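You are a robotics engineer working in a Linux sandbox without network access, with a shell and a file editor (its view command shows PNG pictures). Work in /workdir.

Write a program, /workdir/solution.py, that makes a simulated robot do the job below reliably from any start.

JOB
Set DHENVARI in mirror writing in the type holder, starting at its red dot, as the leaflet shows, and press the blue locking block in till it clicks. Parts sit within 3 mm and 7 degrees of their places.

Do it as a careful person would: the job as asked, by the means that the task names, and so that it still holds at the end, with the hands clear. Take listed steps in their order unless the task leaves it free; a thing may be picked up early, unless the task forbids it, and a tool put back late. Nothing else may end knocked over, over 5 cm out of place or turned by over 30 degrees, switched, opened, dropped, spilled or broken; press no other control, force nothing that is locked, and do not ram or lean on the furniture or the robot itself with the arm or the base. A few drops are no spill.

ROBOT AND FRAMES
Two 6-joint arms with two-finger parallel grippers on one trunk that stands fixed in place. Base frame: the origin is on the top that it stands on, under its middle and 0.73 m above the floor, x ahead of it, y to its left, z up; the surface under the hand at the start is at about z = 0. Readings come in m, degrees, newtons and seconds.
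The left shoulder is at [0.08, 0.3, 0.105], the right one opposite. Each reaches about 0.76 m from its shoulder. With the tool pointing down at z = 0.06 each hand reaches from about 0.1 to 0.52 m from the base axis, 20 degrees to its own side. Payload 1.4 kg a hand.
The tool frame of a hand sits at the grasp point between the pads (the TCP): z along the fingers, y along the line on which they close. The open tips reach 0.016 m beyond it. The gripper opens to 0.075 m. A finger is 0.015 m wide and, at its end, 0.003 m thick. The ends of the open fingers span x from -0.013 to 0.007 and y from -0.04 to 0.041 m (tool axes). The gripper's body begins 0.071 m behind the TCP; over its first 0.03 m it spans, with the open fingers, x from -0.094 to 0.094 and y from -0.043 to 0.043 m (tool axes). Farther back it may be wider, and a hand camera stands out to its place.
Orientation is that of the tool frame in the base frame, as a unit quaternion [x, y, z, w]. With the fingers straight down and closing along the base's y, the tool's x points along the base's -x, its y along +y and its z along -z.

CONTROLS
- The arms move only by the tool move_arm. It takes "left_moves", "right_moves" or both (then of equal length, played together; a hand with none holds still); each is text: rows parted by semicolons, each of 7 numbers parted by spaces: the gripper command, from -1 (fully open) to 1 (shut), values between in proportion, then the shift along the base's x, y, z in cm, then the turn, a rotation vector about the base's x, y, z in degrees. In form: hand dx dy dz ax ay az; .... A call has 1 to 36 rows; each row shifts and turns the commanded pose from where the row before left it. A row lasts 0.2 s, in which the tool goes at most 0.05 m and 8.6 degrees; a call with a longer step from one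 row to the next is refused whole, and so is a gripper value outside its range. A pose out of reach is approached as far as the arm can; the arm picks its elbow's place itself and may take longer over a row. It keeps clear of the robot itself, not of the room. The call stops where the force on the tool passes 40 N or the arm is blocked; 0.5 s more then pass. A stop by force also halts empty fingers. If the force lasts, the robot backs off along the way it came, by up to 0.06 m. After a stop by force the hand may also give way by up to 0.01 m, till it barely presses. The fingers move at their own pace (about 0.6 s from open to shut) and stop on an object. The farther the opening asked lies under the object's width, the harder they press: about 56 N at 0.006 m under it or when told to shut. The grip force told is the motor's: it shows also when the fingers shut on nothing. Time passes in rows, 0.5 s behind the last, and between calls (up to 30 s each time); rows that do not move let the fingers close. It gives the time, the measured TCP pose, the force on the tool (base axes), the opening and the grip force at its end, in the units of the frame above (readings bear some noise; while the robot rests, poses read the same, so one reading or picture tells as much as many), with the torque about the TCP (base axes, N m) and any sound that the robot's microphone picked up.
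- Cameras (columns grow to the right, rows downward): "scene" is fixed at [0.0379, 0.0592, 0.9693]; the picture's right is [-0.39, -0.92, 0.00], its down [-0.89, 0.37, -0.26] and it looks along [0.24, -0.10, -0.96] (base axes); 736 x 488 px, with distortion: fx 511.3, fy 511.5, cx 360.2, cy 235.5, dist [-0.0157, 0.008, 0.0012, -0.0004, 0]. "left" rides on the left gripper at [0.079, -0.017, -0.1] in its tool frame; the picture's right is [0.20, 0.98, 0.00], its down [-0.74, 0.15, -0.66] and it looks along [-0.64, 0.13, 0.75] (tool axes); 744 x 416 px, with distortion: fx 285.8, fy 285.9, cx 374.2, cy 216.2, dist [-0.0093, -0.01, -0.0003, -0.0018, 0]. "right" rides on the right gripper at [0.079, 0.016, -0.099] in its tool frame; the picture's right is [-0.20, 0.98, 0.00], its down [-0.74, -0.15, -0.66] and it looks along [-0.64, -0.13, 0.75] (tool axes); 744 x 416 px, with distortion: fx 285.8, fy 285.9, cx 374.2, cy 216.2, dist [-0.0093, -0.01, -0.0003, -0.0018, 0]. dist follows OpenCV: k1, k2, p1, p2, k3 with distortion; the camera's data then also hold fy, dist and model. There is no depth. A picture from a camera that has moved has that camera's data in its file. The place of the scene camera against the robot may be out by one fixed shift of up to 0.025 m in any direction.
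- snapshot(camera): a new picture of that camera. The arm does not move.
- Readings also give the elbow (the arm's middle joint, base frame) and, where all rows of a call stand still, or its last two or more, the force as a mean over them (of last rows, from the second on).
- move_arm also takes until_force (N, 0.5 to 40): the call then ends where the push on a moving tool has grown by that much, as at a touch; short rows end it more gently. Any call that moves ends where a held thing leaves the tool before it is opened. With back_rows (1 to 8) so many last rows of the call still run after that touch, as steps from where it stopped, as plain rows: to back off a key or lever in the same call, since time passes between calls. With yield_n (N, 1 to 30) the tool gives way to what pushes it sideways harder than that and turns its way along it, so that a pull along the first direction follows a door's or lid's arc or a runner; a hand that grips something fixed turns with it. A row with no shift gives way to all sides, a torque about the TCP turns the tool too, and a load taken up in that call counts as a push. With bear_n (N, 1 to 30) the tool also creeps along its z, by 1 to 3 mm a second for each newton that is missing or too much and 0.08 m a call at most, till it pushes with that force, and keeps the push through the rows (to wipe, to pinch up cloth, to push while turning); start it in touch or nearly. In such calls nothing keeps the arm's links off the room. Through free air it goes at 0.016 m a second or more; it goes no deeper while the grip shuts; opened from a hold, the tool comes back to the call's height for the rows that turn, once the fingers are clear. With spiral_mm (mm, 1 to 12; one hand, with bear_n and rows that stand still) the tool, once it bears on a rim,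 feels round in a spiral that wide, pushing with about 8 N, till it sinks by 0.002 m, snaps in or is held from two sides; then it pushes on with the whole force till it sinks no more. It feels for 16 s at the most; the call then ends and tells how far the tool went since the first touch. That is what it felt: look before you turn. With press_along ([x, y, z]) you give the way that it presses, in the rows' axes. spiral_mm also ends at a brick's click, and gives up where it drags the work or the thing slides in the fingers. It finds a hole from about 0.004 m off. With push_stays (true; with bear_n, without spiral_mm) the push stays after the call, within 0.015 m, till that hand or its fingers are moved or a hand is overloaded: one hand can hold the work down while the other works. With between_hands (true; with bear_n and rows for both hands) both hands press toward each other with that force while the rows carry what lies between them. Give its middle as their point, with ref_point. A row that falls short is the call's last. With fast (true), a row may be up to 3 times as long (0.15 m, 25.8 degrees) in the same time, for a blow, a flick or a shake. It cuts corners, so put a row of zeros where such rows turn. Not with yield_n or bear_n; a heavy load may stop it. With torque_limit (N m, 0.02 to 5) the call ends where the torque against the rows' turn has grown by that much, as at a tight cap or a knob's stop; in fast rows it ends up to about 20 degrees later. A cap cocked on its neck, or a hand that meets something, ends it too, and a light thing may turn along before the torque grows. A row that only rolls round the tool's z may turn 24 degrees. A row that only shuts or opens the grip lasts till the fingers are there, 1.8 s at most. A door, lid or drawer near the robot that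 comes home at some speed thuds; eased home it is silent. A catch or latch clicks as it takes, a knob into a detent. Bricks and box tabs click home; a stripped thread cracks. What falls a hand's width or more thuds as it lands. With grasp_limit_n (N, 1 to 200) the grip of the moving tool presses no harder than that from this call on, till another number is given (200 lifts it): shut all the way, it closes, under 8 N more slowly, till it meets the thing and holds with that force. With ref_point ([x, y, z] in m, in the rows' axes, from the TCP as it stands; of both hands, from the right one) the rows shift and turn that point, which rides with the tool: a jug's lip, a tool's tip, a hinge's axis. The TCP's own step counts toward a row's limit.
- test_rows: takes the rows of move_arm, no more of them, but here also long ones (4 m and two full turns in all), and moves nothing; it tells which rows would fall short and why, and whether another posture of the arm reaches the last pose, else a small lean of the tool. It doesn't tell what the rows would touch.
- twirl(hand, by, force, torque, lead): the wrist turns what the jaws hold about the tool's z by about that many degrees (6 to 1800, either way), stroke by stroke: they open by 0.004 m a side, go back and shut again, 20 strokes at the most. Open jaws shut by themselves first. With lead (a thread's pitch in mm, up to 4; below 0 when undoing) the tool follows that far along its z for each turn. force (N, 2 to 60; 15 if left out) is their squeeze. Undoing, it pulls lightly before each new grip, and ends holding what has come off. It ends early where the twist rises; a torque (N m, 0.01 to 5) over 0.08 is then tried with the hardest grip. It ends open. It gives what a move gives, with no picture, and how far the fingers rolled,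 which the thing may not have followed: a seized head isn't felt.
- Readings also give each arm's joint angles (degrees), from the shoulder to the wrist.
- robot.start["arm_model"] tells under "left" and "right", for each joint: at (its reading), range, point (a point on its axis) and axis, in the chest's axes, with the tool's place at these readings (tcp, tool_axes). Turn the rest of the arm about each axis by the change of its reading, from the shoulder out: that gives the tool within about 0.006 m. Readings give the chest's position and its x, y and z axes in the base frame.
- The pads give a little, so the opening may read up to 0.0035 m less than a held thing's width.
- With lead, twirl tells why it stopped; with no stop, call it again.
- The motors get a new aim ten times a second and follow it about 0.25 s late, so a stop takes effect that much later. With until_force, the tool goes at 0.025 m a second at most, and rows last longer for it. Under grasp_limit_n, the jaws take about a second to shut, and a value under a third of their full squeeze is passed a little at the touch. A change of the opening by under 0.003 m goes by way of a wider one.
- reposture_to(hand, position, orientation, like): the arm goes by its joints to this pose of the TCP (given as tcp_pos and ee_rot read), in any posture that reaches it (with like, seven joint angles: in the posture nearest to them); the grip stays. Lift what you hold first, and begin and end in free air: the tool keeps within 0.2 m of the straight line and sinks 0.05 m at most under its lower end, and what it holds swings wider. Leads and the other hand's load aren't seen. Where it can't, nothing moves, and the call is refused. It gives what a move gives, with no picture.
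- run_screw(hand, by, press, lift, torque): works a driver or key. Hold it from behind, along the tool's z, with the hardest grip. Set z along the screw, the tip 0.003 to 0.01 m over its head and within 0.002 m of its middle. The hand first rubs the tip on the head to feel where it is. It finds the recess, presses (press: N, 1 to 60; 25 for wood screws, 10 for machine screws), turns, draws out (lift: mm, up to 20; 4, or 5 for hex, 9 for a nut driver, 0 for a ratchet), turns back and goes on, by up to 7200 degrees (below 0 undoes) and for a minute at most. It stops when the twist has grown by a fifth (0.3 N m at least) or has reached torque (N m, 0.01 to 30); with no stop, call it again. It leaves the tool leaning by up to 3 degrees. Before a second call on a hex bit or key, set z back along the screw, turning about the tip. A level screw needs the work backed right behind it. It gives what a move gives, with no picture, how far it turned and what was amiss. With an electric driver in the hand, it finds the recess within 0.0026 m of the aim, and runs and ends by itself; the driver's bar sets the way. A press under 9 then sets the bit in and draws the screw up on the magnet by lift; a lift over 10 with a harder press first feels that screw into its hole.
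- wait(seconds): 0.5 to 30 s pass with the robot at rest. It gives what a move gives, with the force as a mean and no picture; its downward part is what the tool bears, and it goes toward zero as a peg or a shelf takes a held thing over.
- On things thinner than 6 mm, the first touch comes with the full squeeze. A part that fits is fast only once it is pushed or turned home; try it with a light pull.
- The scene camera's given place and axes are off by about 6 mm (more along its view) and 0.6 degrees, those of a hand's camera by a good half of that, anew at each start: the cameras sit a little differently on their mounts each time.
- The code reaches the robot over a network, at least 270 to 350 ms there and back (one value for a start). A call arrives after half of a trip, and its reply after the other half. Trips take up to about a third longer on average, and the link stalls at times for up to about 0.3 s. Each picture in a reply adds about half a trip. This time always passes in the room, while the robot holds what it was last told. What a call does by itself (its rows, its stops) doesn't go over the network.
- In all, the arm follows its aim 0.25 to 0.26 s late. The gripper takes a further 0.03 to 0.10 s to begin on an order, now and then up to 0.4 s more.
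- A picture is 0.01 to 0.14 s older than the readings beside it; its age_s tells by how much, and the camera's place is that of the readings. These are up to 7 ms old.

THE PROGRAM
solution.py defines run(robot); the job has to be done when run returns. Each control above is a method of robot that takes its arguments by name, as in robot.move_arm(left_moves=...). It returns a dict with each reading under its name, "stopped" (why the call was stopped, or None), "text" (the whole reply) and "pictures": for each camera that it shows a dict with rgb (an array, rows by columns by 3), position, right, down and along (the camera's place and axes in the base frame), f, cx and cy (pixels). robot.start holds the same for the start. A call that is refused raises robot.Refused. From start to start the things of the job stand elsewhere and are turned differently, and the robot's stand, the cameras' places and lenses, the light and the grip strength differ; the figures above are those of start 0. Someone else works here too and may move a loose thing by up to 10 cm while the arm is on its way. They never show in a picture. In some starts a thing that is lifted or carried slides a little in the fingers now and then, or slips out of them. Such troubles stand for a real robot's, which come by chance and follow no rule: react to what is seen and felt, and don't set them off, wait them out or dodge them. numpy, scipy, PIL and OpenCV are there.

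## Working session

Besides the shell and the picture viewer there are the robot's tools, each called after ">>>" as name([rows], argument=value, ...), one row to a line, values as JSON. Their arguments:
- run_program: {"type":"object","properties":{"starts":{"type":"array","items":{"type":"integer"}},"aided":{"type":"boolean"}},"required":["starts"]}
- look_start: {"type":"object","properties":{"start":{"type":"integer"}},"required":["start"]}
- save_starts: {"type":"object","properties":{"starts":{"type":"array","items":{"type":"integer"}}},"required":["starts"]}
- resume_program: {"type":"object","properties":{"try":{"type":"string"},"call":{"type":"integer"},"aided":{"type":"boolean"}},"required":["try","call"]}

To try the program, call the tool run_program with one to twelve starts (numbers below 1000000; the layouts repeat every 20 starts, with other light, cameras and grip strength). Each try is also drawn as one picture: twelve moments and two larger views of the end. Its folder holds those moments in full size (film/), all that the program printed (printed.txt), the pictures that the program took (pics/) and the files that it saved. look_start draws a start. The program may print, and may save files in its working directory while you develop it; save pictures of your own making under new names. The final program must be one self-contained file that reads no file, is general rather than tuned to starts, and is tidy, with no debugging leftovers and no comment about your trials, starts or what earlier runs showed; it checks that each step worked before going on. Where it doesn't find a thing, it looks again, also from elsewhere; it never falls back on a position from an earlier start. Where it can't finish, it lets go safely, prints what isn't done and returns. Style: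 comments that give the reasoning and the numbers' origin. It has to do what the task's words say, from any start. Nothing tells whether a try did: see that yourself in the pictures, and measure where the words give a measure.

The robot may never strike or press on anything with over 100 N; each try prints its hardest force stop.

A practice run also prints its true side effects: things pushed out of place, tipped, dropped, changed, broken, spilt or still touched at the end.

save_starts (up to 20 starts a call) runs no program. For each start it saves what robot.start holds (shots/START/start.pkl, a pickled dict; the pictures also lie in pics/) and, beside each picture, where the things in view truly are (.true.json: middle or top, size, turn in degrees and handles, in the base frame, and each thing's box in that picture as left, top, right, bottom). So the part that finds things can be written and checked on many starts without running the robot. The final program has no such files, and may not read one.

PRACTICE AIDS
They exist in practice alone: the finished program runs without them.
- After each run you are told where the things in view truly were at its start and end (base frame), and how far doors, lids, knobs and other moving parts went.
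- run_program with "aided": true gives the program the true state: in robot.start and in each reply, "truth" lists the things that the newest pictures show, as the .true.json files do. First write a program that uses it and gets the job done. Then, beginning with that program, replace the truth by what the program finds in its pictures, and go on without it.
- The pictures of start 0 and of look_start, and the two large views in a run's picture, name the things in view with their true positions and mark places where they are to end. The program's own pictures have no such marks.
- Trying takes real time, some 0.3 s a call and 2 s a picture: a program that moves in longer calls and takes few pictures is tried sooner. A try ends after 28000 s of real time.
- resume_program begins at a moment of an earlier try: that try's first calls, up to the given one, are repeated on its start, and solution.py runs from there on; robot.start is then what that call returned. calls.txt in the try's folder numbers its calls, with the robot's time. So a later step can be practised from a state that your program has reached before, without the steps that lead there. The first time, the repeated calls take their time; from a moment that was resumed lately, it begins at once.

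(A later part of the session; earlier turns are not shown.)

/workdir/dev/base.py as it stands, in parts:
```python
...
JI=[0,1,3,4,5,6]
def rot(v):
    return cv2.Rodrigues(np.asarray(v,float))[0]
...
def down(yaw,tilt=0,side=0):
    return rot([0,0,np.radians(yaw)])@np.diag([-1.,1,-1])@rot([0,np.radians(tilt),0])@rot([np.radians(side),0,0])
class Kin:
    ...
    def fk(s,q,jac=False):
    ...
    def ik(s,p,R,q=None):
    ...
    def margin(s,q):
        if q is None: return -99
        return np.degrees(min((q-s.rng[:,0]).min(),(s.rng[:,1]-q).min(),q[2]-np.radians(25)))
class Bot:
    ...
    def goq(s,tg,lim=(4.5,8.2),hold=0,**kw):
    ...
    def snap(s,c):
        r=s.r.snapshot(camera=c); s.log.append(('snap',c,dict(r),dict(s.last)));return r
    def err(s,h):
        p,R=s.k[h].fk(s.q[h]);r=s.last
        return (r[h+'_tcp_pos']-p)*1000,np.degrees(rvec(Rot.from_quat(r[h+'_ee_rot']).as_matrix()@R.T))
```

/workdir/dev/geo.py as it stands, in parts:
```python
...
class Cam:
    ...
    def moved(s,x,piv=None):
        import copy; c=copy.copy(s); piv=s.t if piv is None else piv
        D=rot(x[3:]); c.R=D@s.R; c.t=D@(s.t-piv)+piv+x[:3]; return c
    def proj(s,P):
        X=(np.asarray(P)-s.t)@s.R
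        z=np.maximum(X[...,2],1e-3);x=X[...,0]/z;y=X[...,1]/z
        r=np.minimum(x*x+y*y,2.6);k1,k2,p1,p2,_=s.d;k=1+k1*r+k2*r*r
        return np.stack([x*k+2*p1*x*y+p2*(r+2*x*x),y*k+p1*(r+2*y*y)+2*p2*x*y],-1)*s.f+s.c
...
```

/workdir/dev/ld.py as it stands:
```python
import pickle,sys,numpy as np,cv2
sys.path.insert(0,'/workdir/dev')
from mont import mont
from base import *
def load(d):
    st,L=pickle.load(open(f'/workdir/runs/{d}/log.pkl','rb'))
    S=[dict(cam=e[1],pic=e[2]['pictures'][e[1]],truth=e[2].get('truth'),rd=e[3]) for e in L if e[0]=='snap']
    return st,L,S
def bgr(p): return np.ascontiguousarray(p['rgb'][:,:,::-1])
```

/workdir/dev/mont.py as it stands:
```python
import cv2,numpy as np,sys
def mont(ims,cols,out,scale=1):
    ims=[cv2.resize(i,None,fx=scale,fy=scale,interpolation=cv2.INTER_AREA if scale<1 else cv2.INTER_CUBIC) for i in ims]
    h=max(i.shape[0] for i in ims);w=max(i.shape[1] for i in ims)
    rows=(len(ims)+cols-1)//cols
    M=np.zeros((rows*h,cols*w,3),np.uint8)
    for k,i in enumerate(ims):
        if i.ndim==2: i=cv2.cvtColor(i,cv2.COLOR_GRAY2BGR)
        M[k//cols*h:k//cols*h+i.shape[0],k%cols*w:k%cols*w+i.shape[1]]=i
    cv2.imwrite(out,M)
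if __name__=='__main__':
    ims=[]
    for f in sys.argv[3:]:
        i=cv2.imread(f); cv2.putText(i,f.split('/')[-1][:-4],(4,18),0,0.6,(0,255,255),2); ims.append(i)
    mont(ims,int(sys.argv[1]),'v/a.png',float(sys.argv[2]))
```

View /workdir/v/a.png

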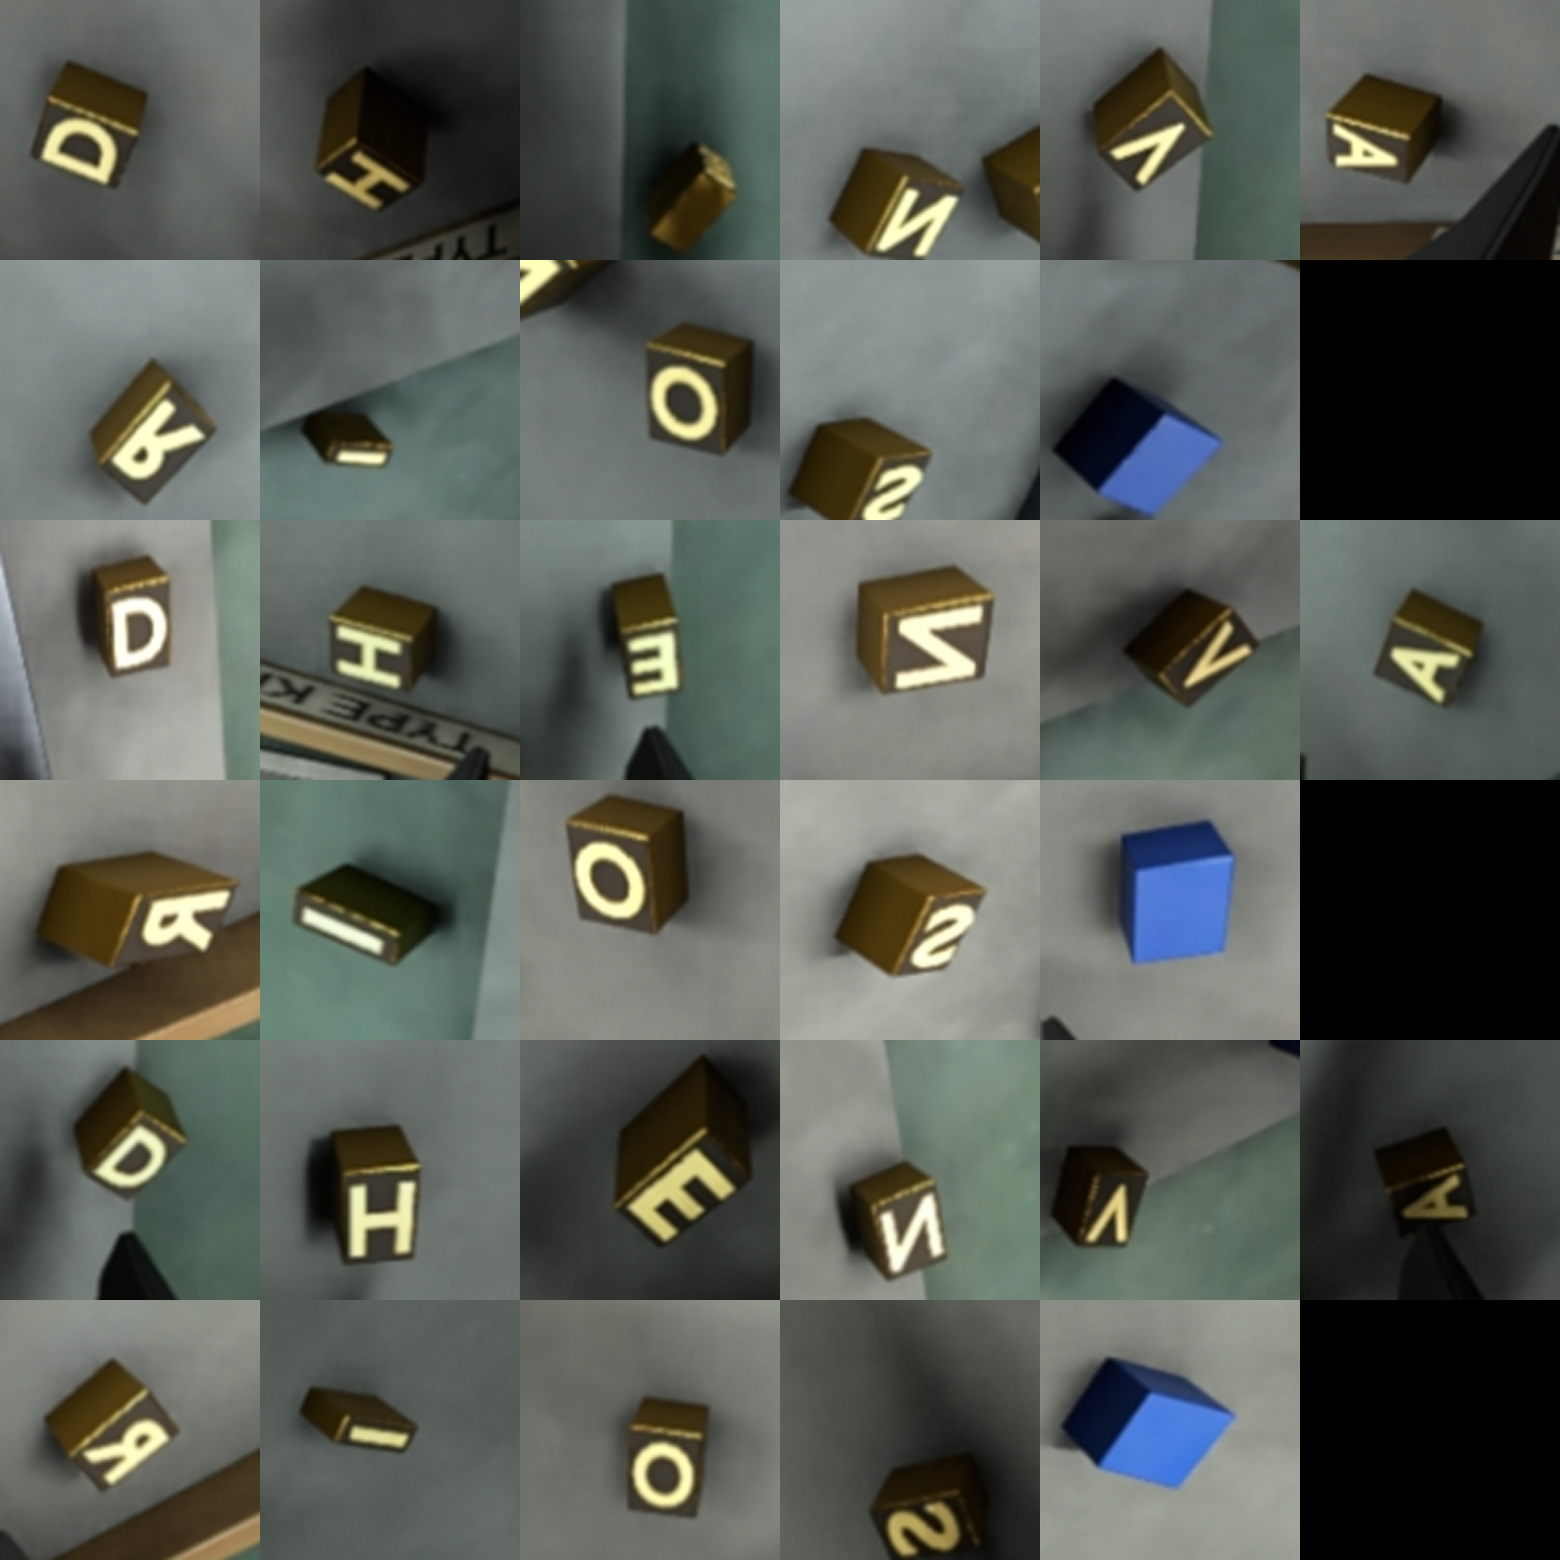

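```bash
cd /workdir; cat > dev/fit1.py <<'EOF'
from geo import *
from scipy.optimize import least_squares
def blobs(rgb):
    f=rgb.astype(np.float32); Y=(f[...,0]+f[...,1])/2
    k=cv2.getStructuringElement(cv2.MORPH_ELLIPSE,(13,13))
    op=cv2.morphologyEx(Y,cv2.MORPH_OPEN,k); mx=cv2.dilate(Y,np.ones((7,7)))
    m=((Y-op>45)&(Y>(op+mx)/2)&(Y>1.7*op)&(Y-f[...,2]>8)&(f[...,2]>0.4*Y)).astype(np.uint8)
    n,lab,s,c=cv2.connectedComponentsWithStats(m)
    return np.array([c[i] for i in range(1,n) if 15<s[i,4]<900 and s[i,0]>1 and s[i,1]>1 and s[i,0]+s[i,2]<743]).reshape(-1,2)
def red(rgb):
    f=rgb.astype(np.float32)
    m=((f[...,0]>1.35*f[...,1])&(f[...,0]>90)&(np.abs(f[...,1]-f[...,2])<0.13*f[...,0])).astype(np.uint8)
    m=cv2.morphologyEx(m,cv2.MORPH_OPEN,np.ones((3,3)))
    n,lab,s,c=cv2.connectedComponentsWithStats(m)
    return np.array([c[i] for i in range(1,n) if 25<s[i,4]<1500 and s[i,1]>1 and s[i,0]>1 and s[i,0]+s[i,2]<743]).reshape(-1,2)
def tcp_of(s): return np.array(s['rd'][s['cam']+'_tcp_pos'])
def rough(s):
    c=Cam(s['pic']);T={t['name']:t for t in s['truth']};y=T['type kit board']['centre'][1]
    P=[np.array(t['centre'])+[0,0,.012] for t in T.values() if 'slug' in t['name'] and t['tilt']==0]+[[.301,y-.076,.034]]
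    P=np.array(P);uv=c.proj(P);vis=((P-c.t)@c.R[:,2]>0.03)&(np.linalg.norm(P-c.t,axis=1)<0.4)
    B=blobs(s['pic']['rgb']);Rd=red(s['pic']['rgb'])
    cand=[(i,b) for i in np.where(vis)[0] for b in (Rd if i==len(P)-1 else B) if np.linalg.norm(b-uv[i])<40]
    best=None
    for i,b in cand:
        sh=b-uv[i];m={}
        for j,bb in cand:
            e=np.linalg.norm(bb-uv[j]-sh)
            if e<18 and e<m.get(j,(99,))[0]: m[j]=(e,bb)
        sc=sum(1-e/25 for e,_ in m.values())
        if best is None or sc>best[0]: best=(sc,m)
    if best is None: return None,0,0
    m=best[1];I=list(m);O=np.array([m[i][1] for i in I]);piv=tcp_of(s)
    r=least_squares(lambda x:np.r_[(c.moved(x,piv).proj(P[I])-O).ravel()/1.5,x[:3]/0.006,x[3:]/0.05],np.zeros(6),loss='soft_l1')
    return c.moved(r.x,piv),len(I),r.x,(P[I],O)
def ortho(c,im,x0,x1,y0,y1,z,res):
    X,Y=np.meshgrid(np.arange(x1,x0,-res),np.arange(y1,y0,-res),indexing='ij')
    P=np.stack([X,Y,X*0+z],-1);uv=c.proj(P).astype(np.float32);uv[(P-c.t)@c.R[:,2]<0.02]=-9
    return cv2.remap(im,uv[...,0],uv[...,1],cv2.INTER_CUBIC)
if __name__=='__main__':
    out=[]
    for d in('003_start0','003_start11','003_start18'):
        st,L,S=load(d)
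        for i,s in enumerate(S):
            r=rough(s)
            if r[1]>=5:
                y={t['name']:t for t in s['truth']}['type kit board']['centre'][1]
                print(d,i,s['cam'],r[1],np.round(r[2][:3]*1000,1),np.round(np.degrees(r[2][3:]),1))
                if np.linalg.norm(r[0].t[:2]-[.3,y])<0.14: out.append(ortho(r[0],bgr(s['pic']),.25,.35,y-.1,y+.1,.034,0.0004))
    mont(out[:12],3,'v/a.png')
EOF
python dev/fit1.py
```

```text
003_start0 24 left 5 [ 6.4  4.3 -4.5] [1.4 0.8 1.5]
003_start0 31 right 5 [ 0.9 -6.1  3.1] [-0.1  1.6  3.8]
003_start11 1 right 5 [-4.4  4.5  2.3] [ 0.6 -2.   1.5]
003_start11 32 left 7 [5.8 3.5 3.1] [1.  1.7 0.1]
003_start11 33 right 5 [9.  1.6 7.4] [-1.5  1.6  3.3]
003_start18 3 right 5 [  4.1 -16.   -2.9] [-2.4  0.9 -2.3]
003_start18 4 left 5 [ 3.5 -3.3  3.1] [-1.3  3.2 -2.1]
003_start18 11 right 5 [ 0.6 -4.3 -2.2] [-2.1  0.5 -1.3]
003_start18 17 right 5 [-7.8 -3.7 -3. ] [-5.7 -0.5 -0.8]
003_start18 26 left 5 [ 8.9  4.7 -0.1] [ 1.7  2.4 -0.1]
003_start18 32 left 7 [ 6.2  6.2 -0.9] [ 1.4  1.2 -0.4]
003_start18 34 left 5 [0.8 7.2 7.8] [-1.2  0.5 -0.2]
```

View /workdir/v/a.png

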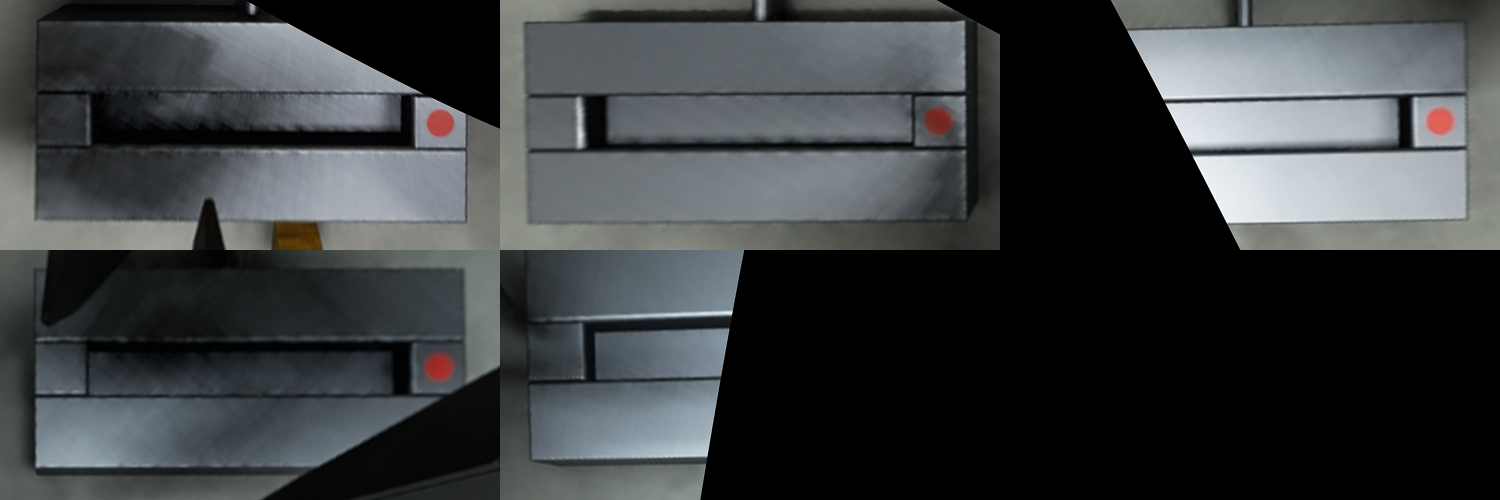

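```bash
cd /workdir; cat > dev/fit2.py <<'EOF'
from fit1 import *
import copy
MOUNT={}
def mount(h):
    s=1 if h=='left' else -1
    R=Rot.from_matrix(np.array([[0.2030*s,0.9792,0],[-0.7385,0.1530*s,-0.6566],[-0.6430,0.1333*s,0.7542]]).T).as_matrix()
    return np.array([0.079,-0.0165*s,-0.0992]),R
def prep(d,h):
    st,L,S=load(d);k=Kin(st,h);S=[s for s in S if s['cam']==h]
    mt,mR=mount(h)
    for s in S:
        c=s['c']=Cam(s['pic']);R=c.R@mR.T;p=c.t-R@mt
        q=np.radians(s['rd'][h+'_joint angles'])[JI]
        s['q']=k.ik(p,R,q)
        T={t['name']:t for t in s['truth']};s['y']=y=T['type kit board']['centre'][1]
        s['P']=np.array([np.array(t['centre'])+[0,0,.012] for t in T.values() if 'slug' in t['name'] and t['tilt']==0]+[[.303,y-.0755,.034]])
        s['B']=blobs(s['pic']['rgb']);s['Rd']=red(s['pic']['rgb'])
        r=rough(s);s['m']=r[3] if r[1]>=2 else (np.zeros((0,3)),np.zeros((0,2)))
    return k,S
def grav(k,q):
    p,R,J,P=k.fk(q,True);A=J[3:].T
    cs=[((P[1]+P[2])/2,1.2,1),((P[2]+P[3])/2,1.0,2),((P[3]+P[4])/2,.45,3),((P[4]+P[5])/2,.4,4),(p+R@[-.04,0,-.09],.8,5)]
    return np.array([sum(m*np.cross(c-P[j],[0,0,-9.81])@A[j] for c,m,l in cs if l>=j) for j in range(6)])
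def camof(k,s,x):
    mt,mR=mount(s['cam'])
    if 'tau' not in s: s['tau']=grav(k,s['q'])
    p,R=k.fk(s['q']+x[:6]+x[18:24]*s['tau'])
    D=rot(x[15:18]);p=D@(p-k.pt[0])+k.pt[0]+x[12:15];R=D@R
    c=copy.copy(s['c']);c.t=p+R@(mt+x[6:9]);c.R=R@rot(x[9:12])@mR
    return c
def fit(k,S,sig):
    x=np.zeros(24)
    for it in range(4):
        def res(x): return np.concatenate([(camof(k,s,x).proj(s['m'][0])-s['m'][1]).ravel()/1.5 for s in S if len(s['m'][0])]+[x/sig])
        r=least_squares(res,x,loss='soft_l1',x_scale=sig);x=r.x
        e=np.abs(r.fun[:-24])*1.5
        for s in S:
            c=camof(k,s,x);uv=c.proj(s['P']);I=[];O=[]
            for i,u in enumerate(uv):
                B=s['Rd'] if i==len(uv)-1 else s['B']
                if len(B) and (s['P'][i]-c.t)@c.R[:,2]>0.03 and np.linalg.norm(s['P'][i]-c.t)<.4:
                    j=np.argmin(np.linalg.norm(B-u,axis=1))
                    if np.linalg.norm(B[j]-u)<12: I.append(i);O.append(B[j])
            s['m']=(s['P'][I],np.array(O).reshape(-1,2))
    return x,e
if __name__=='__main__':
  np.set_printoptions(precision=1)
  for d in('003_start0','003_start11','003_start18'):
    for h in('left','right'):
        k,S=prep(d,h)
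        for nm,b,g in(('off',1e-6,1e-6),('base',1,1e-6),('base+g',1,.02)):
            sig=np.r_[[.04]*6,[.003]*3,[.007]*3,[.01*b]*3,[.03*b]*3,[g]*6]
            x,e=fit(k,S,sig)
            print(d,h,nm,len(e)//2,'med %.2f 90%% %.2f'%(np.median(e),np.percentile(e,90)),np.degrees(x[:6]),x[6:9]*1e3,np.degrees(x[9:12]),x[12:15]*1e3,np.degrees(x[15:18]),np.degrees(x[18:]))
EOF
time python dev/fit2.py
```

```text
003_start0 left off 57 med 1.85 90% 3.90 [-0.4  0.9 -0.6  1.1  0.3  1.6] [-1.9  5.4  2.6] [-0.4  0.3 -0.1] [ 0. -0.  0.] [ 0. -0.  0.] [ 0. -0. -0.  0. -0.  0.]
003_start0 left base 57 med 0.55 90% 1.62 [-0.2  0.5  1.4 -0.4 -0.   1.6] [-1.1  5.7  1.5] [-0.4 -0.  -0.1] [ 4.2 -0.9  2.2] [ 0.4 -0.6  0.1] [-0. -0.  0.  0. -0.  0.]
003_start0 left base+g 57 med 0.54 90% 1.59 [-0.3  0.8  0.8 -0.3 -0.1  1.5] [-1.   5.6  2.4] [-0.4 -0.  -0.1] [ 3.8 -0.7  3.1] [ 0.4 -0.7  0.1] [-0.  -0.   0.1  0.1 -0.6  0. ]
003_start0 right off 62 med 2.26 90% 6.69 [-1.   2.  -0.   0.7 -0.  -4.1] [  2.3   1.4 -13.4] [ 0.2  0.5 -0.1] [ 0.  0. -0.] [-0. -0. -0.] [ 0. -0.  0.  0. -0.  0.]
003_start0 right base 68 med 0.74 90% 1.93 [-0.   0.4  0.8  2.4 -0.5 -3.8] [ 3.  -0.8 -5. ] [ 0.3 -0.1 -0. ] [13.6  2.8 -7.5] [ 0.1 -1.2 -0. ] [0. 0. 0. 0. 0. 0.]
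003_start0 right base+g 69 med 0.81 90% 1.93 [-0.  -0.7  0.   2.3 -0.4 -3.7] [ 2.7 -1.2 -3. ] [ 0.1 -0.  -0. ] [13.9  3.1 -6.6] [ 0.1 -1.  -0. ] [-0.   0.1  0.2  0.6  0.9  0. ]
003_start11 left off 49 med 1.51 90% 4.51 [-0.3  0.5 -0.   0.1 -0.1 -0.1] [-4.   0.4  0.7] [-0.4  0.  -0. ] [ 0. -0.  0.] [ 0. -0.  0.] [-0. -0. -0.  0. -0.  0.]
003_start11 left base 50 med 0.58 90% 1.83 [-0.2  0.6  1.4 -0.5 -0.5 -0.2] [-3.   1.2 -1.4] [-0.1 -0.2 -0. ] [ 5.2 -0.9  0.5] [ 0.2 -1.   0.1] [ 0.  0.  0.  0. -0.  0.]
003_start11 left base+g 50 med 0.61 90% 1.67 [-0.2  0.3  0.9 -0.6 -0.4 -0.1] [-3.2  1.3  0.1] [-0.  -0.1 -0. ] [ 5.2 -0.8  1.8] [ 0.1 -1.   0.1] [-0.   0.   0.1  0.3 -0.   0. ]
003_start11 right off 60 med 0.91 90% 2.59 [ 0.7  0.3  1.2 -2.1  0.6 -1.3] [-3.8  1.6 -9.5] [ 0.2 -0.  -0.1] [-0.  0.  0.] [-0. -0.  0.] [-0.  0.  0.  0.  0. -0.]
003_start11 right base 60 med 0.72 90% 1.72 [ 0.   0.2  0.4 -1.5  0.5 -1.7] [-4.2  1.4 -8.3] [ 0.1  0.  -0.1] [-3.9  1.7 -3.4] [-0.3 -0.4  0. ] [0. 0. 0. 0. 0. 0.]
003_start11 right base+g 60 med 0.65 90% 1.73 [ 0.1 -0.1  0.6 -1.5  0.6 -1.7] [-4.2  1.4 -6. ] [ 0.1  0.1 -0.1] [-3.8  1.8 -1.6] [-0.3 -0.4  0. ] [ 0.   0.  -0.   0.9  0.8  0. ]
003_start18 left off 64 med 2.04 90% 7.07 [-0.1  2.5 -2.9  3.4  0.3  0. ] [-9.1  1.2 -1.2] [ 0.3  1.  -0. ] [ 0. -0.  0.] [ 0. -0.  0.] [-0. -0.  0.  0. -0.  0.]
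003_start18 left base 68 med 0.72 90% 2.14 [-0.3  0.4  1.3  1.8 -0.7 -0.9] [-2.7  0.9 -2.5] [ 0.1 -0.4  0. ] [14.  -1.7 -1.6] [ 0.4 -1.   0.1] [ 0.  0.  0.  0. -0.  0.]
003_start18 left base+g 68 med 0.72 90% 1.97 [-0.2 -0.1  0.9  1.7 -0.7 -0.9] [-3.   1.  -0.3] [ 0.2 -0.2  0. ] [14.3 -1.5  0.3] [ 0.3 -1.   0.1] [-0.   0.1  0.1  0.5  0.2  0. ]
003_start18 right off 57 med 2.03 90% 6.24 [-1.6  2.4 -0.6  1.7 -0.5  1.2] [ 3.6 -0.2 -9.2] [-0.8 -0.5  0.1] [ 0. -0.  0.] [-0. -0. -0.] [-0.  0. -0. -0. -0.  0.]
003_start18 right base 62 med 0.67 90% 2.48 [-0.2  1.3  0.9  1.8 -1.4  2. ] [ 3.   0.7 -5.8] [-0.3 -0.2  0. ] [13.  -2.6 -4.1] [ 0.1 -1.6 -0.1] [0. 0. 0. 0. 0. 0.]
003_start18 right base+g 62 med 0.62 90% 2.32 [-0.2  0.2 -0.   1.6 -1.3  2. ] [ 2.8  0.5 -2.7] [-0.4 -0.2  0. ] [13.5 -2.2 -1.4] [-0.1 -1.3 -0.1] [0.  0.1 0.2 1.1 1.4 0. ]
real	2m15.358s
user	2m10.930s
sys	0m1.974s
```

```bash
cd /workdir; cat > dev/e2.py <<'EOF'
def run(robot):
    b=Bot(robot); rng=np.random.default_rng(1); t0=time.time()
    P={'right':np.array([0.303,-0.04,0.08]),'left':np.array([0.303,0.3,0.08])};R={'right':down(90),'left':down(-90)}
    def to(d,hold=0,lim=(4.5,8.2),**kw):
        return b.goq({h:b.k[h].ik(P[h]+np.array(d)/1000,R[h]) for h in P},lim=lim,hold=hold,**kw)
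    to([0,0,30],lim=(7,16),fast=True); to([0,0,0])
    for i in range(3): to([0,0,0])
    to([0,0,0],hold=10)
    for ax in range(3):
        for v in (1,2,3,4,6,5,4,3,2,0,-2,0):
            d=np.zeros(3);d[ax]=v;to(d)
    for i in range(12):
        to(rng.uniform(-15,15,3),lim=(0.4,8)); 
    pickle.dump((robot.start,b.log),open('log.pkl','wb'))
EOF
cat dev/base.py dev/e2.py > solution.py
```

```text
(no output)
```

>>> run_program(starts=[0,11])

```text
start 0: the program ran to its end; ended at 71 s after 54 calls; force stops 0; side effects: none; picture: runs/004_start0/film.png
truly, at the start (base frame, m): letter d slug middle [0.362, 0.147, 0.024], turned 37.0 degrees; letter h slug middle [0.418, 0.313, 0.024], turned 100.0 degrees; letter e slug middle [0.194, 0.063, 0.01], turned 145.0 degrees; letter n slug middle [0.349, -0.223, 0.024], turned -136.0 degrees; letter v slug middle [0.227, 0.14, 0.024], turned -51.0 degrees; letter a slug middle [0.425, 0.227, 0.024], turned -21.0 degrees; letter r slug middle [0.384, -0.281, 0.024], turned -158.0 degrees; letter i slug middle [0.199, -0.129, 0.012], turned -27.0 degrees; locking block middle [0.329, -0.153, 0.023], turned 34.0 degrees; letter o slug middle [0.368, -0.19, 0.024], turned -90.0 degrees; letter s slug middle [0.288, -0.145, 0.024], turned -96.0 degrees; blue t-shirt middle [0.605, -0.392, 0.044]; orange polishing cloth middle [0.566, 0.451, 0.021]; type kit board middle [0.343, 0.005, 0.018], turned -90.0 degrees; type holder middle [0.348, 0.005, 0.023], turned -90.0 degrees; leaflet middle [0.609, -0.046, 0.133], turned -84.0 degrees
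truly, at the end (base frame, m): letter d slug middle [0.362, 0.147, 0.024], turned 37.0 degrees; letter h slug middle [0.418, 0.313, 0.024], turned 100.0 degrees; letter e slug middle [0.194, 0.063, 0.01], turned 145.0 degrees; letter v slug middle [0.227, 0.14, 0.024], turned -51.0 degrees; letter a slug middle [0.425, 0.227, 0.024], turned -21.0 degrees; letter r slug middle [0.384, -0.281, 0.024], turned -158.0 degrees; letter i slug middle [0.199, -0.129, 0.012], turned -27.0 degrees; type holder middle [0.348, 0.005, 0.023], turned -90.0 degrees; type kit board middle [0.343, 0.005, 0.018], turned -90.0 degrees; letter s slug middle [0.288, -0.145, 0.024], turned -96.0 degrees; leaflet middle [0.609, -0.046, 0.133], turned -84.0 degrees; orange polishing cloth middle [0.566, 0.451, 0.021]

start 11: the program ran to its end; ended at 76 s after 54 calls; force stops 0; side effects: none; picture: runs/004_start11/film.png
truly, at the start (base frame, m): letter d slug middle [0.236, -0.016, 0.024], turned -5.0 degrees; letter h slug middle [0.441, 0.293, 0.024], turned 2.0 degrees; letter e slug middle [0.22, 0.158, 0.024], turned -174.0 degrees; letter n slug middle [0.4, -0.254, 0.024], turned 160.0 degrees; letter v slug middle [0.224, -0.151, 0.024], turned -150.0 degrees; letter a slug middle [0.316, 0.313, 0.024], turned -152.0 degrees; letter r slug middle [0.443, -0.162, 0.024], turned 161.0 degrees; letter i slug middle [0.189, 0.096, 0.012], turned -95.0 degrees; locking block middle [0.243, -0.25, 0.023], turned -66.0 degrees; letter o slug middle [0.368, -0.19, 0.024], turned -90.0 degrees; letter s slug middle [0.288, -0.145, 0.024], turned -96.0 degrees; blue t-shirt middle [0.605, -0.392, 0.044]; orange polishing cloth middle [0.566, 0.451,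 0.021]; leaflet middle [0.614, 0.09, 0.133], turned -85.0 degrees; type kit board middle [0.343, 0.005, 0.018], turned -90.0 degrees; type holder middle [0.348, 0.005, 0.023], turned -90.0 degrees
truly, at the end (base frame, m): letter d slug middle [0.236, -0.016, 0.024], turned -5.0 degrees; letter h slug middle [0.441, 0.293, 0.024], turned 2.0 degrees; letter e slug middle [0.22, 0.158, 0.024], turned -174.0 degrees; letter n slug middle [0.4, -0.254, 0.024], turned 160.0 degrees; letter v slug middle [0.224, -0.151, 0.024], turned -150.0 degrees; letter a slug middle [0.316, 0.313, 0.024], turned -152.0 degrees; letter r slug middle [0.443, -0.162, 0.024], turned 161.0 degrees; letter i slug middle [0.189, 0.096, 0.012], turned -95.0 degrees; type holder middle [0.348, 0.005, 0.023], turned -90.0 degrees; type kit board middle [0.343, 0.005, 0.018], turned -90.0 degrees; letter s slug middle [0.288, -0.145, 0.024], turned -96.0 degrees; orange polishing cloth middle [0.566, 0.451, 0.021]; leaflet middle [0.614, 0.09, 0.133], turned -85.0 degrees
```

```bash
cd /workdir; cat > dev/an2.py <<'EOF'
from ld import *
np.set_printoptions(precision=2)
def meas(k,r,h):
    return k.ik(np.array(r[h+'_tcp_pos']),Rot.from_quat(r[h+'_ee_rot']).as_matrix(),np.radians(r[h+'_joint angles'])[JI])
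if __name__=='__main__':
  st,L,S=load('004_start0');h='right';k=Kin(st,h)
  for e in L[:41]:
    r=e[2];qc=e[1][h];q=meas(k,r,h);p,R,J,_=k.fk(q,True);pc=k.fk(qc)[0]
    tau=J.T@np.r_[r[h+'_wrist_force'],r[h+'_ft_torque']]
    print('%.1f'%r['clock'],np.round((pc-[.303,-.04,.08])*1e3),(p-[.303,-.04,.08])*1e3,np.degrees(qc-q),tau)
  for d in('003_start0','003_start11','003_start18'):
    st,L,S=load(d)
    for h in('left','right'):
      k=Kin(st,h);E=[];T=[];D=[];prev=None
      for e in L:
        if e[0]!='move':continue
        r=e[2];qc=e[1][h];q=meas(k,r,h);J=k.fk(q,True)[2]
        if prev is not None and np.abs(qc-prev).max()>0: E.append(qc-q);T.append(J.T@np.r_[r[h+'_wrist_force'],r[h+'_ft_torque']]);D.append(np.sign(qc-prev))
        prev=qc
      E=np.array(E);T=np.array(T);D=np.array(D)
      print(d,h,'kp',(E*T).sum(0)/(E*E).sum(0),'corr',np.array([np.corrcoef(E[:,j],T[:,j])[0,1] for j in range(6)]),'lag',np.degrees((E*D).mean(0)),'bias',np.degrees((E-D*(E*D).mean(0)).mean(0)),'sd',np.degrees((E-D*(E*D).mean(0)).std(0)))
EOF
python dev/an2.py
```

```text
2.1 [-0. -0. 30.] [-1.8  1.  31.5] [-0.05 -0.39  0.9  -0.92  0.51 -0.38] [-0.14 -0.1  -0.06  0.01  0.    0.09]
3.1 [-0. -0. -0.] [-2.5  2.4  2.8] [-0.29 -0.1   0.82 -0.79  0.47 -0.45] [ 0.1  -0.61 -1.42 -0.89 -0.08 -0.05]
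4.2 [-0. -0. -0.] [-2.7  2.3  2.7] [-0.3  -0.17  0.89 -0.89  0.48 -0.46] [-0.02 -0.29 -0.93 -0.67 -0.01 -0.07]
5.3 [-0. -0. -0.] [-2.7  2.3  2.6] [-0.3  -0.17  0.87 -0.87  0.48 -0.46] [-0.07 -0.41 -1.03 -0.7   0.05 -0.05]
6.3 [-0. -0. -0.] [-2.8  2.2  2.6] [-0.3  -0.14  0.82 -0.86  0.48 -0.46] [ 0.19 -0.48 -1.05 -0.66 -0.1  -0.05]
9.4 [-0. -0. -0.] [-2.8  2.1  2.5] [-0.29 -0.12  0.77 -0.83  0.48 -0.46] [ 0.37 -0.79 -0.9  -0.27 -0.2   0.05]
10.5 [ 1. -0. -0.] [-1.9  1.   2.3] [-0.21  0.09  0.41 -0.68  0.48 -0.37] [ 0.23 -0.69 -1.34 -0.77 -0.09 -0.01]
11.6 [ 2. -0. -0.] [-1.5  1.9  2.1] [-0.36  0.13  0.33 -0.52  0.47 -0.52] [ 0.1  -0.35 -0.75 -0.46 -0.1  -0.01]
12.6 [ 3. -0. -0.] [-0.9  1.4  2.2] [-0.36  0.28  0.13 -0.47  0.47 -0.52] [ 0.2  -0.47 -0.79 -0.38 -0.08 -0.04]
13.7 [ 4. -0. -0.] [0.2 0.6 1.9] [-0.27  0.41 -0.12 -0.35  0.47 -0.44] [ 0.6   0.22  0.92  0.78 -0.41  0.17]
14.7 [ 6. -0. -0.] [ 1.3 -0.2  1.9] [-0.3   0.69 -0.54 -0.21  0.47 -0.46] [-0.01  0.6   1.08  0.62 -0.14  0.13]
15.8 [ 5. -0. -0.] [ 1.3 -0.2  1.9] [-0.19  0.54 -0.32 -0.28  0.47 -0.35] [ 0.2   0.16  0.85  0.75 -0.2   0.15]
17.0 [ 4. -0. -0.] [ 1.2 -0.1  1.9] [-0.1   0.39 -0.09 -0.36  0.47 -0.26] [ 0.19  0.14  0.85  0.77 -0.19  0.11]
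18.0 [ 3. -0. -0.] [1.  0.2 2. ] [-0.03  0.21  0.18 -0.46  0.47 -0.19] [ 0.07  0.07  0.55  0.57 -0.13  0.12]
19.1 [ 2. -0. -0.] [1.  0.2 1.9] [ 0.08  0.07  0.38 -0.51  0.47 -0.08] [-0.04 -0.23  0.19  0.39 -0.09  0.07]
20.2 [-0. -0. -0.] [0.4 1.2 1.8] [ 0.12 -0.08  0.59 -0.35  0.44  0.12] [-0.13 -0.43 -0.65 -0.29  0.07 -0.08]
21.2 [-2. -0. -0.] [-1.6 -0.1 -0.8] [ 0.27 -0.45  0.48 -0.43  0.51  0.27] [-0.23 -0.47 -1.22 -0.81  0.17 -0.21]
22.3 [-0. -0. -0.] [-1.2 -0.5 -1.1] [ 0.12 -0.15 -0.03 -0.22  0.51  0.13] [-0.62  0.    0.08  0.1   0.25 -0.12]
23.3 [-0.  1. -0.] [-1.5 -0.5 -1. ] [ 0.18  0.08 -0.34 -0.14  0.51  0.18] [-0.25  0.6   0.98  0.55 -0.02  0.02]
24.4 [-0.  2. -0.] [-1.6  0.  -0.9] [ 0.22  0.18 -0.48 -0.11  0.51  0.22] [-0.29 -0.06 -0.01  0.04  0.16 -0.09]
25.4 [-0.  3. -0.] [-2.   0.3 -0.9] [ 0.22  0.39 -0.78 -0.01  0.51  0.38] [-0.28  0.34  1.02  0.75  0.02  0.02]
26.4 [-0.  4. -0.] [-1.3  2.7  0.7] [ 0.16  0.51 -0.53  0.08  0.46  0.24] [-0.24  0.5   1.45  1.05 -0.02  0.06]
27.5 [-0.  6. -0.] [-1.1  4.9  0.9] [ 0.15  0.57 -0.57  0.17  0.44  0.31] [-0.18  0.07  0.25  0.21  0.03 -0.06]
28.5 [-0.  5. -0.] [-1.   4.9  0.8] [ 0.07  0.37 -0.29  0.09  0.44  0.23] [-0.21 -0.05  0.58  0.58  0.04  0.02]
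29.6 [-0.  4. -0.] [-0.1  4.2  1. ] [ 0.15  0.28 -0.1   0.1   0.43  0.15] [ 0.2  -0.67 -1.01 -0.49 -0.07 -0.01]
30.7 [-0.  3. -0.] [-0.2  4.2  1. ] [ 0.04  0.22 -0.    0.18  0.42  0.04] [ 0.26 -0.83 -2.11 -1.46 -0.03 -0.15]
31.8 [-0.  2. -0.] [-0.1  3.8  0.9] [ 0.02 -0.14  0.48 -0.17  0.44 -0.06] [ 0.39 -0.62 -0.91 -0.44 -0.19  0.02]
32.9 [-0. -0. -0.] [-2.1  1.3 -1.7] [-0.18 -0.39  0.17 -0.2   0.39 -0.34] [ 0.3  -0.44 -1.72 -1.34 -0.12 -0.1 ]
34.0 [-0. -2. -0.] [-2.6 -0.5 -2.7] [-0.24 -0.71  0.37 -0.41  0.43 -0.4 ] [ 0.31 -0.47 -1.99 -1.58 -0.08 -0.15]
35.1 [-0. -0. -0.] [-2.9 -0.5 -2.9] [-0.14 -0.32 -0.26 -0.19  0.32 -0.3 ] [ 0.21  0.01 -0.62 -0.58 -0.12 -0.06]
36.2 [-0. -0.  1.] [-2.7 -0.8 -2.8] [-0.03 -0.41 -0.33 -0.12  0.45 -0.19] [-0.11  0.16  0.13  0.03 -0.05  0.03]
37.3 [-0. -0.  2.] [-2.7 -0.8 -2.6] [-0.03 -0.43 -0.5   0.05  0.45 -0.19] [ 0.09  0.94  1.26  0.52 -0.23  0.11]
38.3 [-0. -0.  3.] [-2.2 -0.1 -1.6] [-0.05 -0.51 -0.36  0.11  0.43 -0.2 ] [ 0.    0.59  0.9   0.4  -0.15  0.1 ]
39.4 [-0. -0.  4.] [-2.6 -0.1 -1.3] [-0.09 -0.46 -0.59  0.29  0.43 -0.25] [ 0.07  0.58  0.78  0.29 -0.19  0.12]
40.4 [-0. -0.  6.] [-2.9  0.4  0.4] [-0.19 -0.49 -0.61  0.35  0.43 -0.18] [ 0.12  0.95  0.71 -0.08 -0.15 -0.04]
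41.5 [-0. -0.  5.] [-2.4  0.4  0.2] [-0.12 -0.46 -0.47  0.28  0.42 -0.28] [-0.09  0.44  0.51  0.13 -0.06  0.07]
42.7 [-0. -0.  4.] [-2.   0.2  0.1] [-0.06 -0.47 -0.25  0.07  0.42 -0.21] [ 0.31 -0.13 -1.18 -1.04 -0.11 -0.09]
43.8 [-0. -0.  3.] [-1.8  0.2 -0.1] [-0.03 -0.48 -0.04 -0.12  0.42 -0.19] [ 0.29  0.3   0.84  0.64 -0.24  0.16]
44.9 [-0. -0.  2.] [-1.9  0.6  0. ] [-0.09 -0.41  0.12 -0.24  0.41 -0.25] [ 0.19 -0.37 -1.16 -0.86 -0.08 -0.06]
46.0 [-0. -0. -0.] [-1.5  1.3 -0.7] [-0.12 -0.34  0.34 -0.3   0.38 -0.2 ] [ 0.1  -0.6  -1.27 -0.79 -0.02 -0.07]
47.1 [-0. -0. -2.] [-1.4  0.9 -2.4] [-0.07 -0.39  0.46 -0.49  0.39 -0.15] [ 0.25 -0.58 -1.25 -0.77 -0.04 -0.11]
003_start0 left kp [ -23.52   36.28 -114.88   11.73   -5.94    2.23] corr [-0.58  0.74 -0.73  0.1  -0.32  0.14] lag [0.18 0.48 0.42 0.44 0.4  0.35] bias [ 0.08 -0.02 -0.13  0.09  0.04  0.01] sd [0.22 0.25 0.22 0.16 0.23 0.22]
003_start0 right kp [  -4.89   41.02 -134.01  101.94    4.09   -4.39] corr [-0.1   0.85 -0.8   0.67  0.17 -0.15] lag [0.18 0.65 0.51 0.37 0.11 0.3 ] bias [ 0.03 -0.1  -0.07  0.13  0.04  0.02] sd [0.2  0.16 0.24 0.14 0.3  0.21]
003_start11 left kp [-48.67  36.54 -94.97  27.81   3.58  -5.55] corr [-0.64  0.71 -0.65  0.24  0.23 -0.42] lag [0.17 0.43 0.4  0.31 0.37 0.42] bias [ 0.05  0.05 -0.07 -0.03  0.1   0.04] sd [0.14 0.21 0.24 0.25 0.19 0.17]
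003_start11 right kp [-14.19  32.07 -95.07  52.23   5.61  -7.84] corr [-0.28  0.78 -0.76  0.37  0.13 -0.31] lag [0.23 0.65 0.59 0.31 0.13 0.25] bias [ 0.02 -0.03 -0.03  0.08  0.02  0.05] sd [0.26 0.28 0.36 0.29 0.18 0.25]
003_start18 left kp [-17.24  17.6  -72.39  18.65  -1.18  -2.19] corr [-0.43  0.65 -0.77  0.32  0.01 -0.18] lag [0.19 0.6  0.57 0.35 0.34 0.52] bias [ 0.08  0.07  0.04 -0.22  0.13  0.18] sd [0.17 0.38 0.34 0.39 0.17 0.21]
003_start18 right kp [-10.95  29.59 -88.05  60.72   1.31  -2.45] corr [-0.26  0.83 -0.85  0.57  0.04 -0.23] lag [0.3  0.62 0.63 0.38 0.13 0.45] bias [-0.09  0.04 -0.18  0.12 -0.01 -0.13] sd [0.21 0.36 0.38 0.32 0.21 0.28]
```

```bash
cd /workdir; cat > dev/e3.py <<'EOF'
def run(robot):
    b=Bot(robot); O=[]
    def to(h,p,R,hold=0,lim=(4.5,8.2),**kw):
        q=b.k[h].ik(np.array(p),R); assert b.k[h].margin(q)>0,(p,b.k[h].margin(q))
        r=b.goq({h:q},lim=lim,hold=hold,**kw); e=b.err(h)
        O.append(f"{h} {np.array(p)*1000} err {np.round(e[0],1)} {np.round(e[1],1)} F {r[h+'_wrist_force']} {r['stopped']} op {r[h+'_opening']} {r[h+'_gripper_force']}")
        return r
    F=dict(lim=(7,16),fast=True)
    # left camera looks at right gripper
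    to('left',[0.30,0.06,0.16],down(-90,-48),**F)
    for yaw in (0,90,135):
        to('right',[0.30,-0.12,0.10],down(yaw),**F); b.snap('left')
    to('right',[0.33,-0.10,0.10],down(0),**F); b.snap('left')
    to('left',[0.30,0.3,0.1],down(0),**F)
    for g in (-1,-0.5,0,0.3,0.6,1):
        b.g['right']=g;b.g['left']=g;b.goq(dict(b.q),hold=3); b.snap('right');b.snap('left'); O.append(str((g,b.last['right_opening'],b.last['left_opening'])))
    # press on the holder's top, then push against its near side
    R=down(90)
    to('right',[0.278,-0.03,0.075],R,**F); b.snap('right')
    for z in (0.06,0.055,0.05,0.045,0.04,0.03,0.02,0.01,0.0,0.03,0.05,0.06): to('right',[0.278,-0.03,z],R,hold=1)
    to('right',[0.303,0.0,0.06],R); b.snap('right')
    for z in (0.05,0.045,0.04,0.035,0.03,0.042): to('right',[0.303,0.0,z],R,hold=1)
    b.snap('right')
    for x in (0.31,0.32,0.33,0.345,0.303): to('right',[x,0.0,0.042],R,hold=1)
    for y in (-0.05,-0.06,-0.07,-0.08,-0.095,-0.05): to('right',[0.303,y,0.042],R,hold=1)
    to('right',[0.303,-0.05,0.1],R); b.snap('right')
    open('out.txt','w').write('\n'.join(O))
    pickle.dump((robot.start,b.log),open('log.pkl','wb'))
EOF
cat dev/base.py dev/e3.py > solution.py; python - <<'EOF'
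import sys; sys.path.insert(0,'/workdir/dev')
from ld import *
st=pickle.load(open('/workdir/shots/11/start.pkl','rb'))
k=Kin(st,'left');print(k.margin(k.ik(np.array([0.30,0.06,0.16]),down(-90,-48))))
k=Kin(st,'right')
for y in (0,90,135): print(k.margin(k.ik(np.array([0.30,-0.12,0.1]),down(y))))
EOF
```

```text
41.60904090622438
16.458783394701648
16.88738393047037
18.011405237158222
```

>>> run_program(starts=[11], aided=true)

```text
start 11: the program ran to its end; ended at 80 s after 64 calls; force stops 0; side effects: none; picture: runs/005_start11/film.png
truly, at the start (base frame, m): letter d slug middle [0.236, -0.016, 0.024], turned -5.0 degrees; letter h slug middle [0.441, 0.293, 0.024], turned 2.0 degrees; letter e slug middle [0.22, 0.158, 0.024], turned -174.0 degrees; letter n slug middle [0.4, -0.254, 0.024], turned 160.0 degrees; letter v slug middle [0.224, -0.151, 0.024], turned -150.0 degrees; letter a slug middle [0.316, 0.313, 0.024], turned -152.0 degrees; letter r slug middle [0.443, -0.162, 0.024], turned 161.0 degrees; letter i slug middle [0.189, 0.096, 0.012], turned -95.0 degrees; locking block middle [0.243, -0.25, 0.023], turned -66.0 degrees; letter o slug middle [0.368, -0.19, 0.024], turned -90.0 degrees; letter s slug middle [0.288, -0.145, 0.024], turned -96.0 degrees; blue t-shirt middle [0.605, -0.392, 0.044]; orange polishing cloth middle [0.566, 0.451, 0.021]; leaflet middle [0.614, 0.09, 0.133], turned -85.0 degrees; type kit board middle [0.343, 0.005, 0.018], turned -90.0 degrees; type holder middle [0.348, 0.005, 0.023], turned -90.0 degrees
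truly, at the end (base frame, m): letter d slug middle [0.236, -0.016, 0.024], turned -5.0 degrees; letter h slug middle [0.441, 0.293, 0.024], turned 2.0 degrees; letter e slug middle [0.22, 0.158, 0.024], turned -174.0 degrees; letter n slug middle [0.4, -0.254, 0.024], turned 160.0 degrees; letter v slug middle [0.224, -0.151, 0.024], turned -150.0 degrees; letter a slug middle [0.316, 0.313, 0.024], turned -152.0 degrees; letter r slug middle [0.443, -0.162, 0.024], turned 161.0 degrees; letter i slug middle [0.189, 0.096, 0.012], turned -95.0 degrees; locking block middle [0.243, -0.25, 0.023], turned -66.0 degrees; type holder middle [0.348, 0.005, 0.023], turned -90.0 degrees; type kit board middle [0.343, 0.005, 0.018], turned -90.0 degrees; letter s slug middle [0.288, -0.145, 0.024], turned -96.0 degrees; orange polishing cloth middle [0.566, 0.451, 0.021]; leaflet middle [0.614, 0.09, 0.133], turned -85.0 degrees
```

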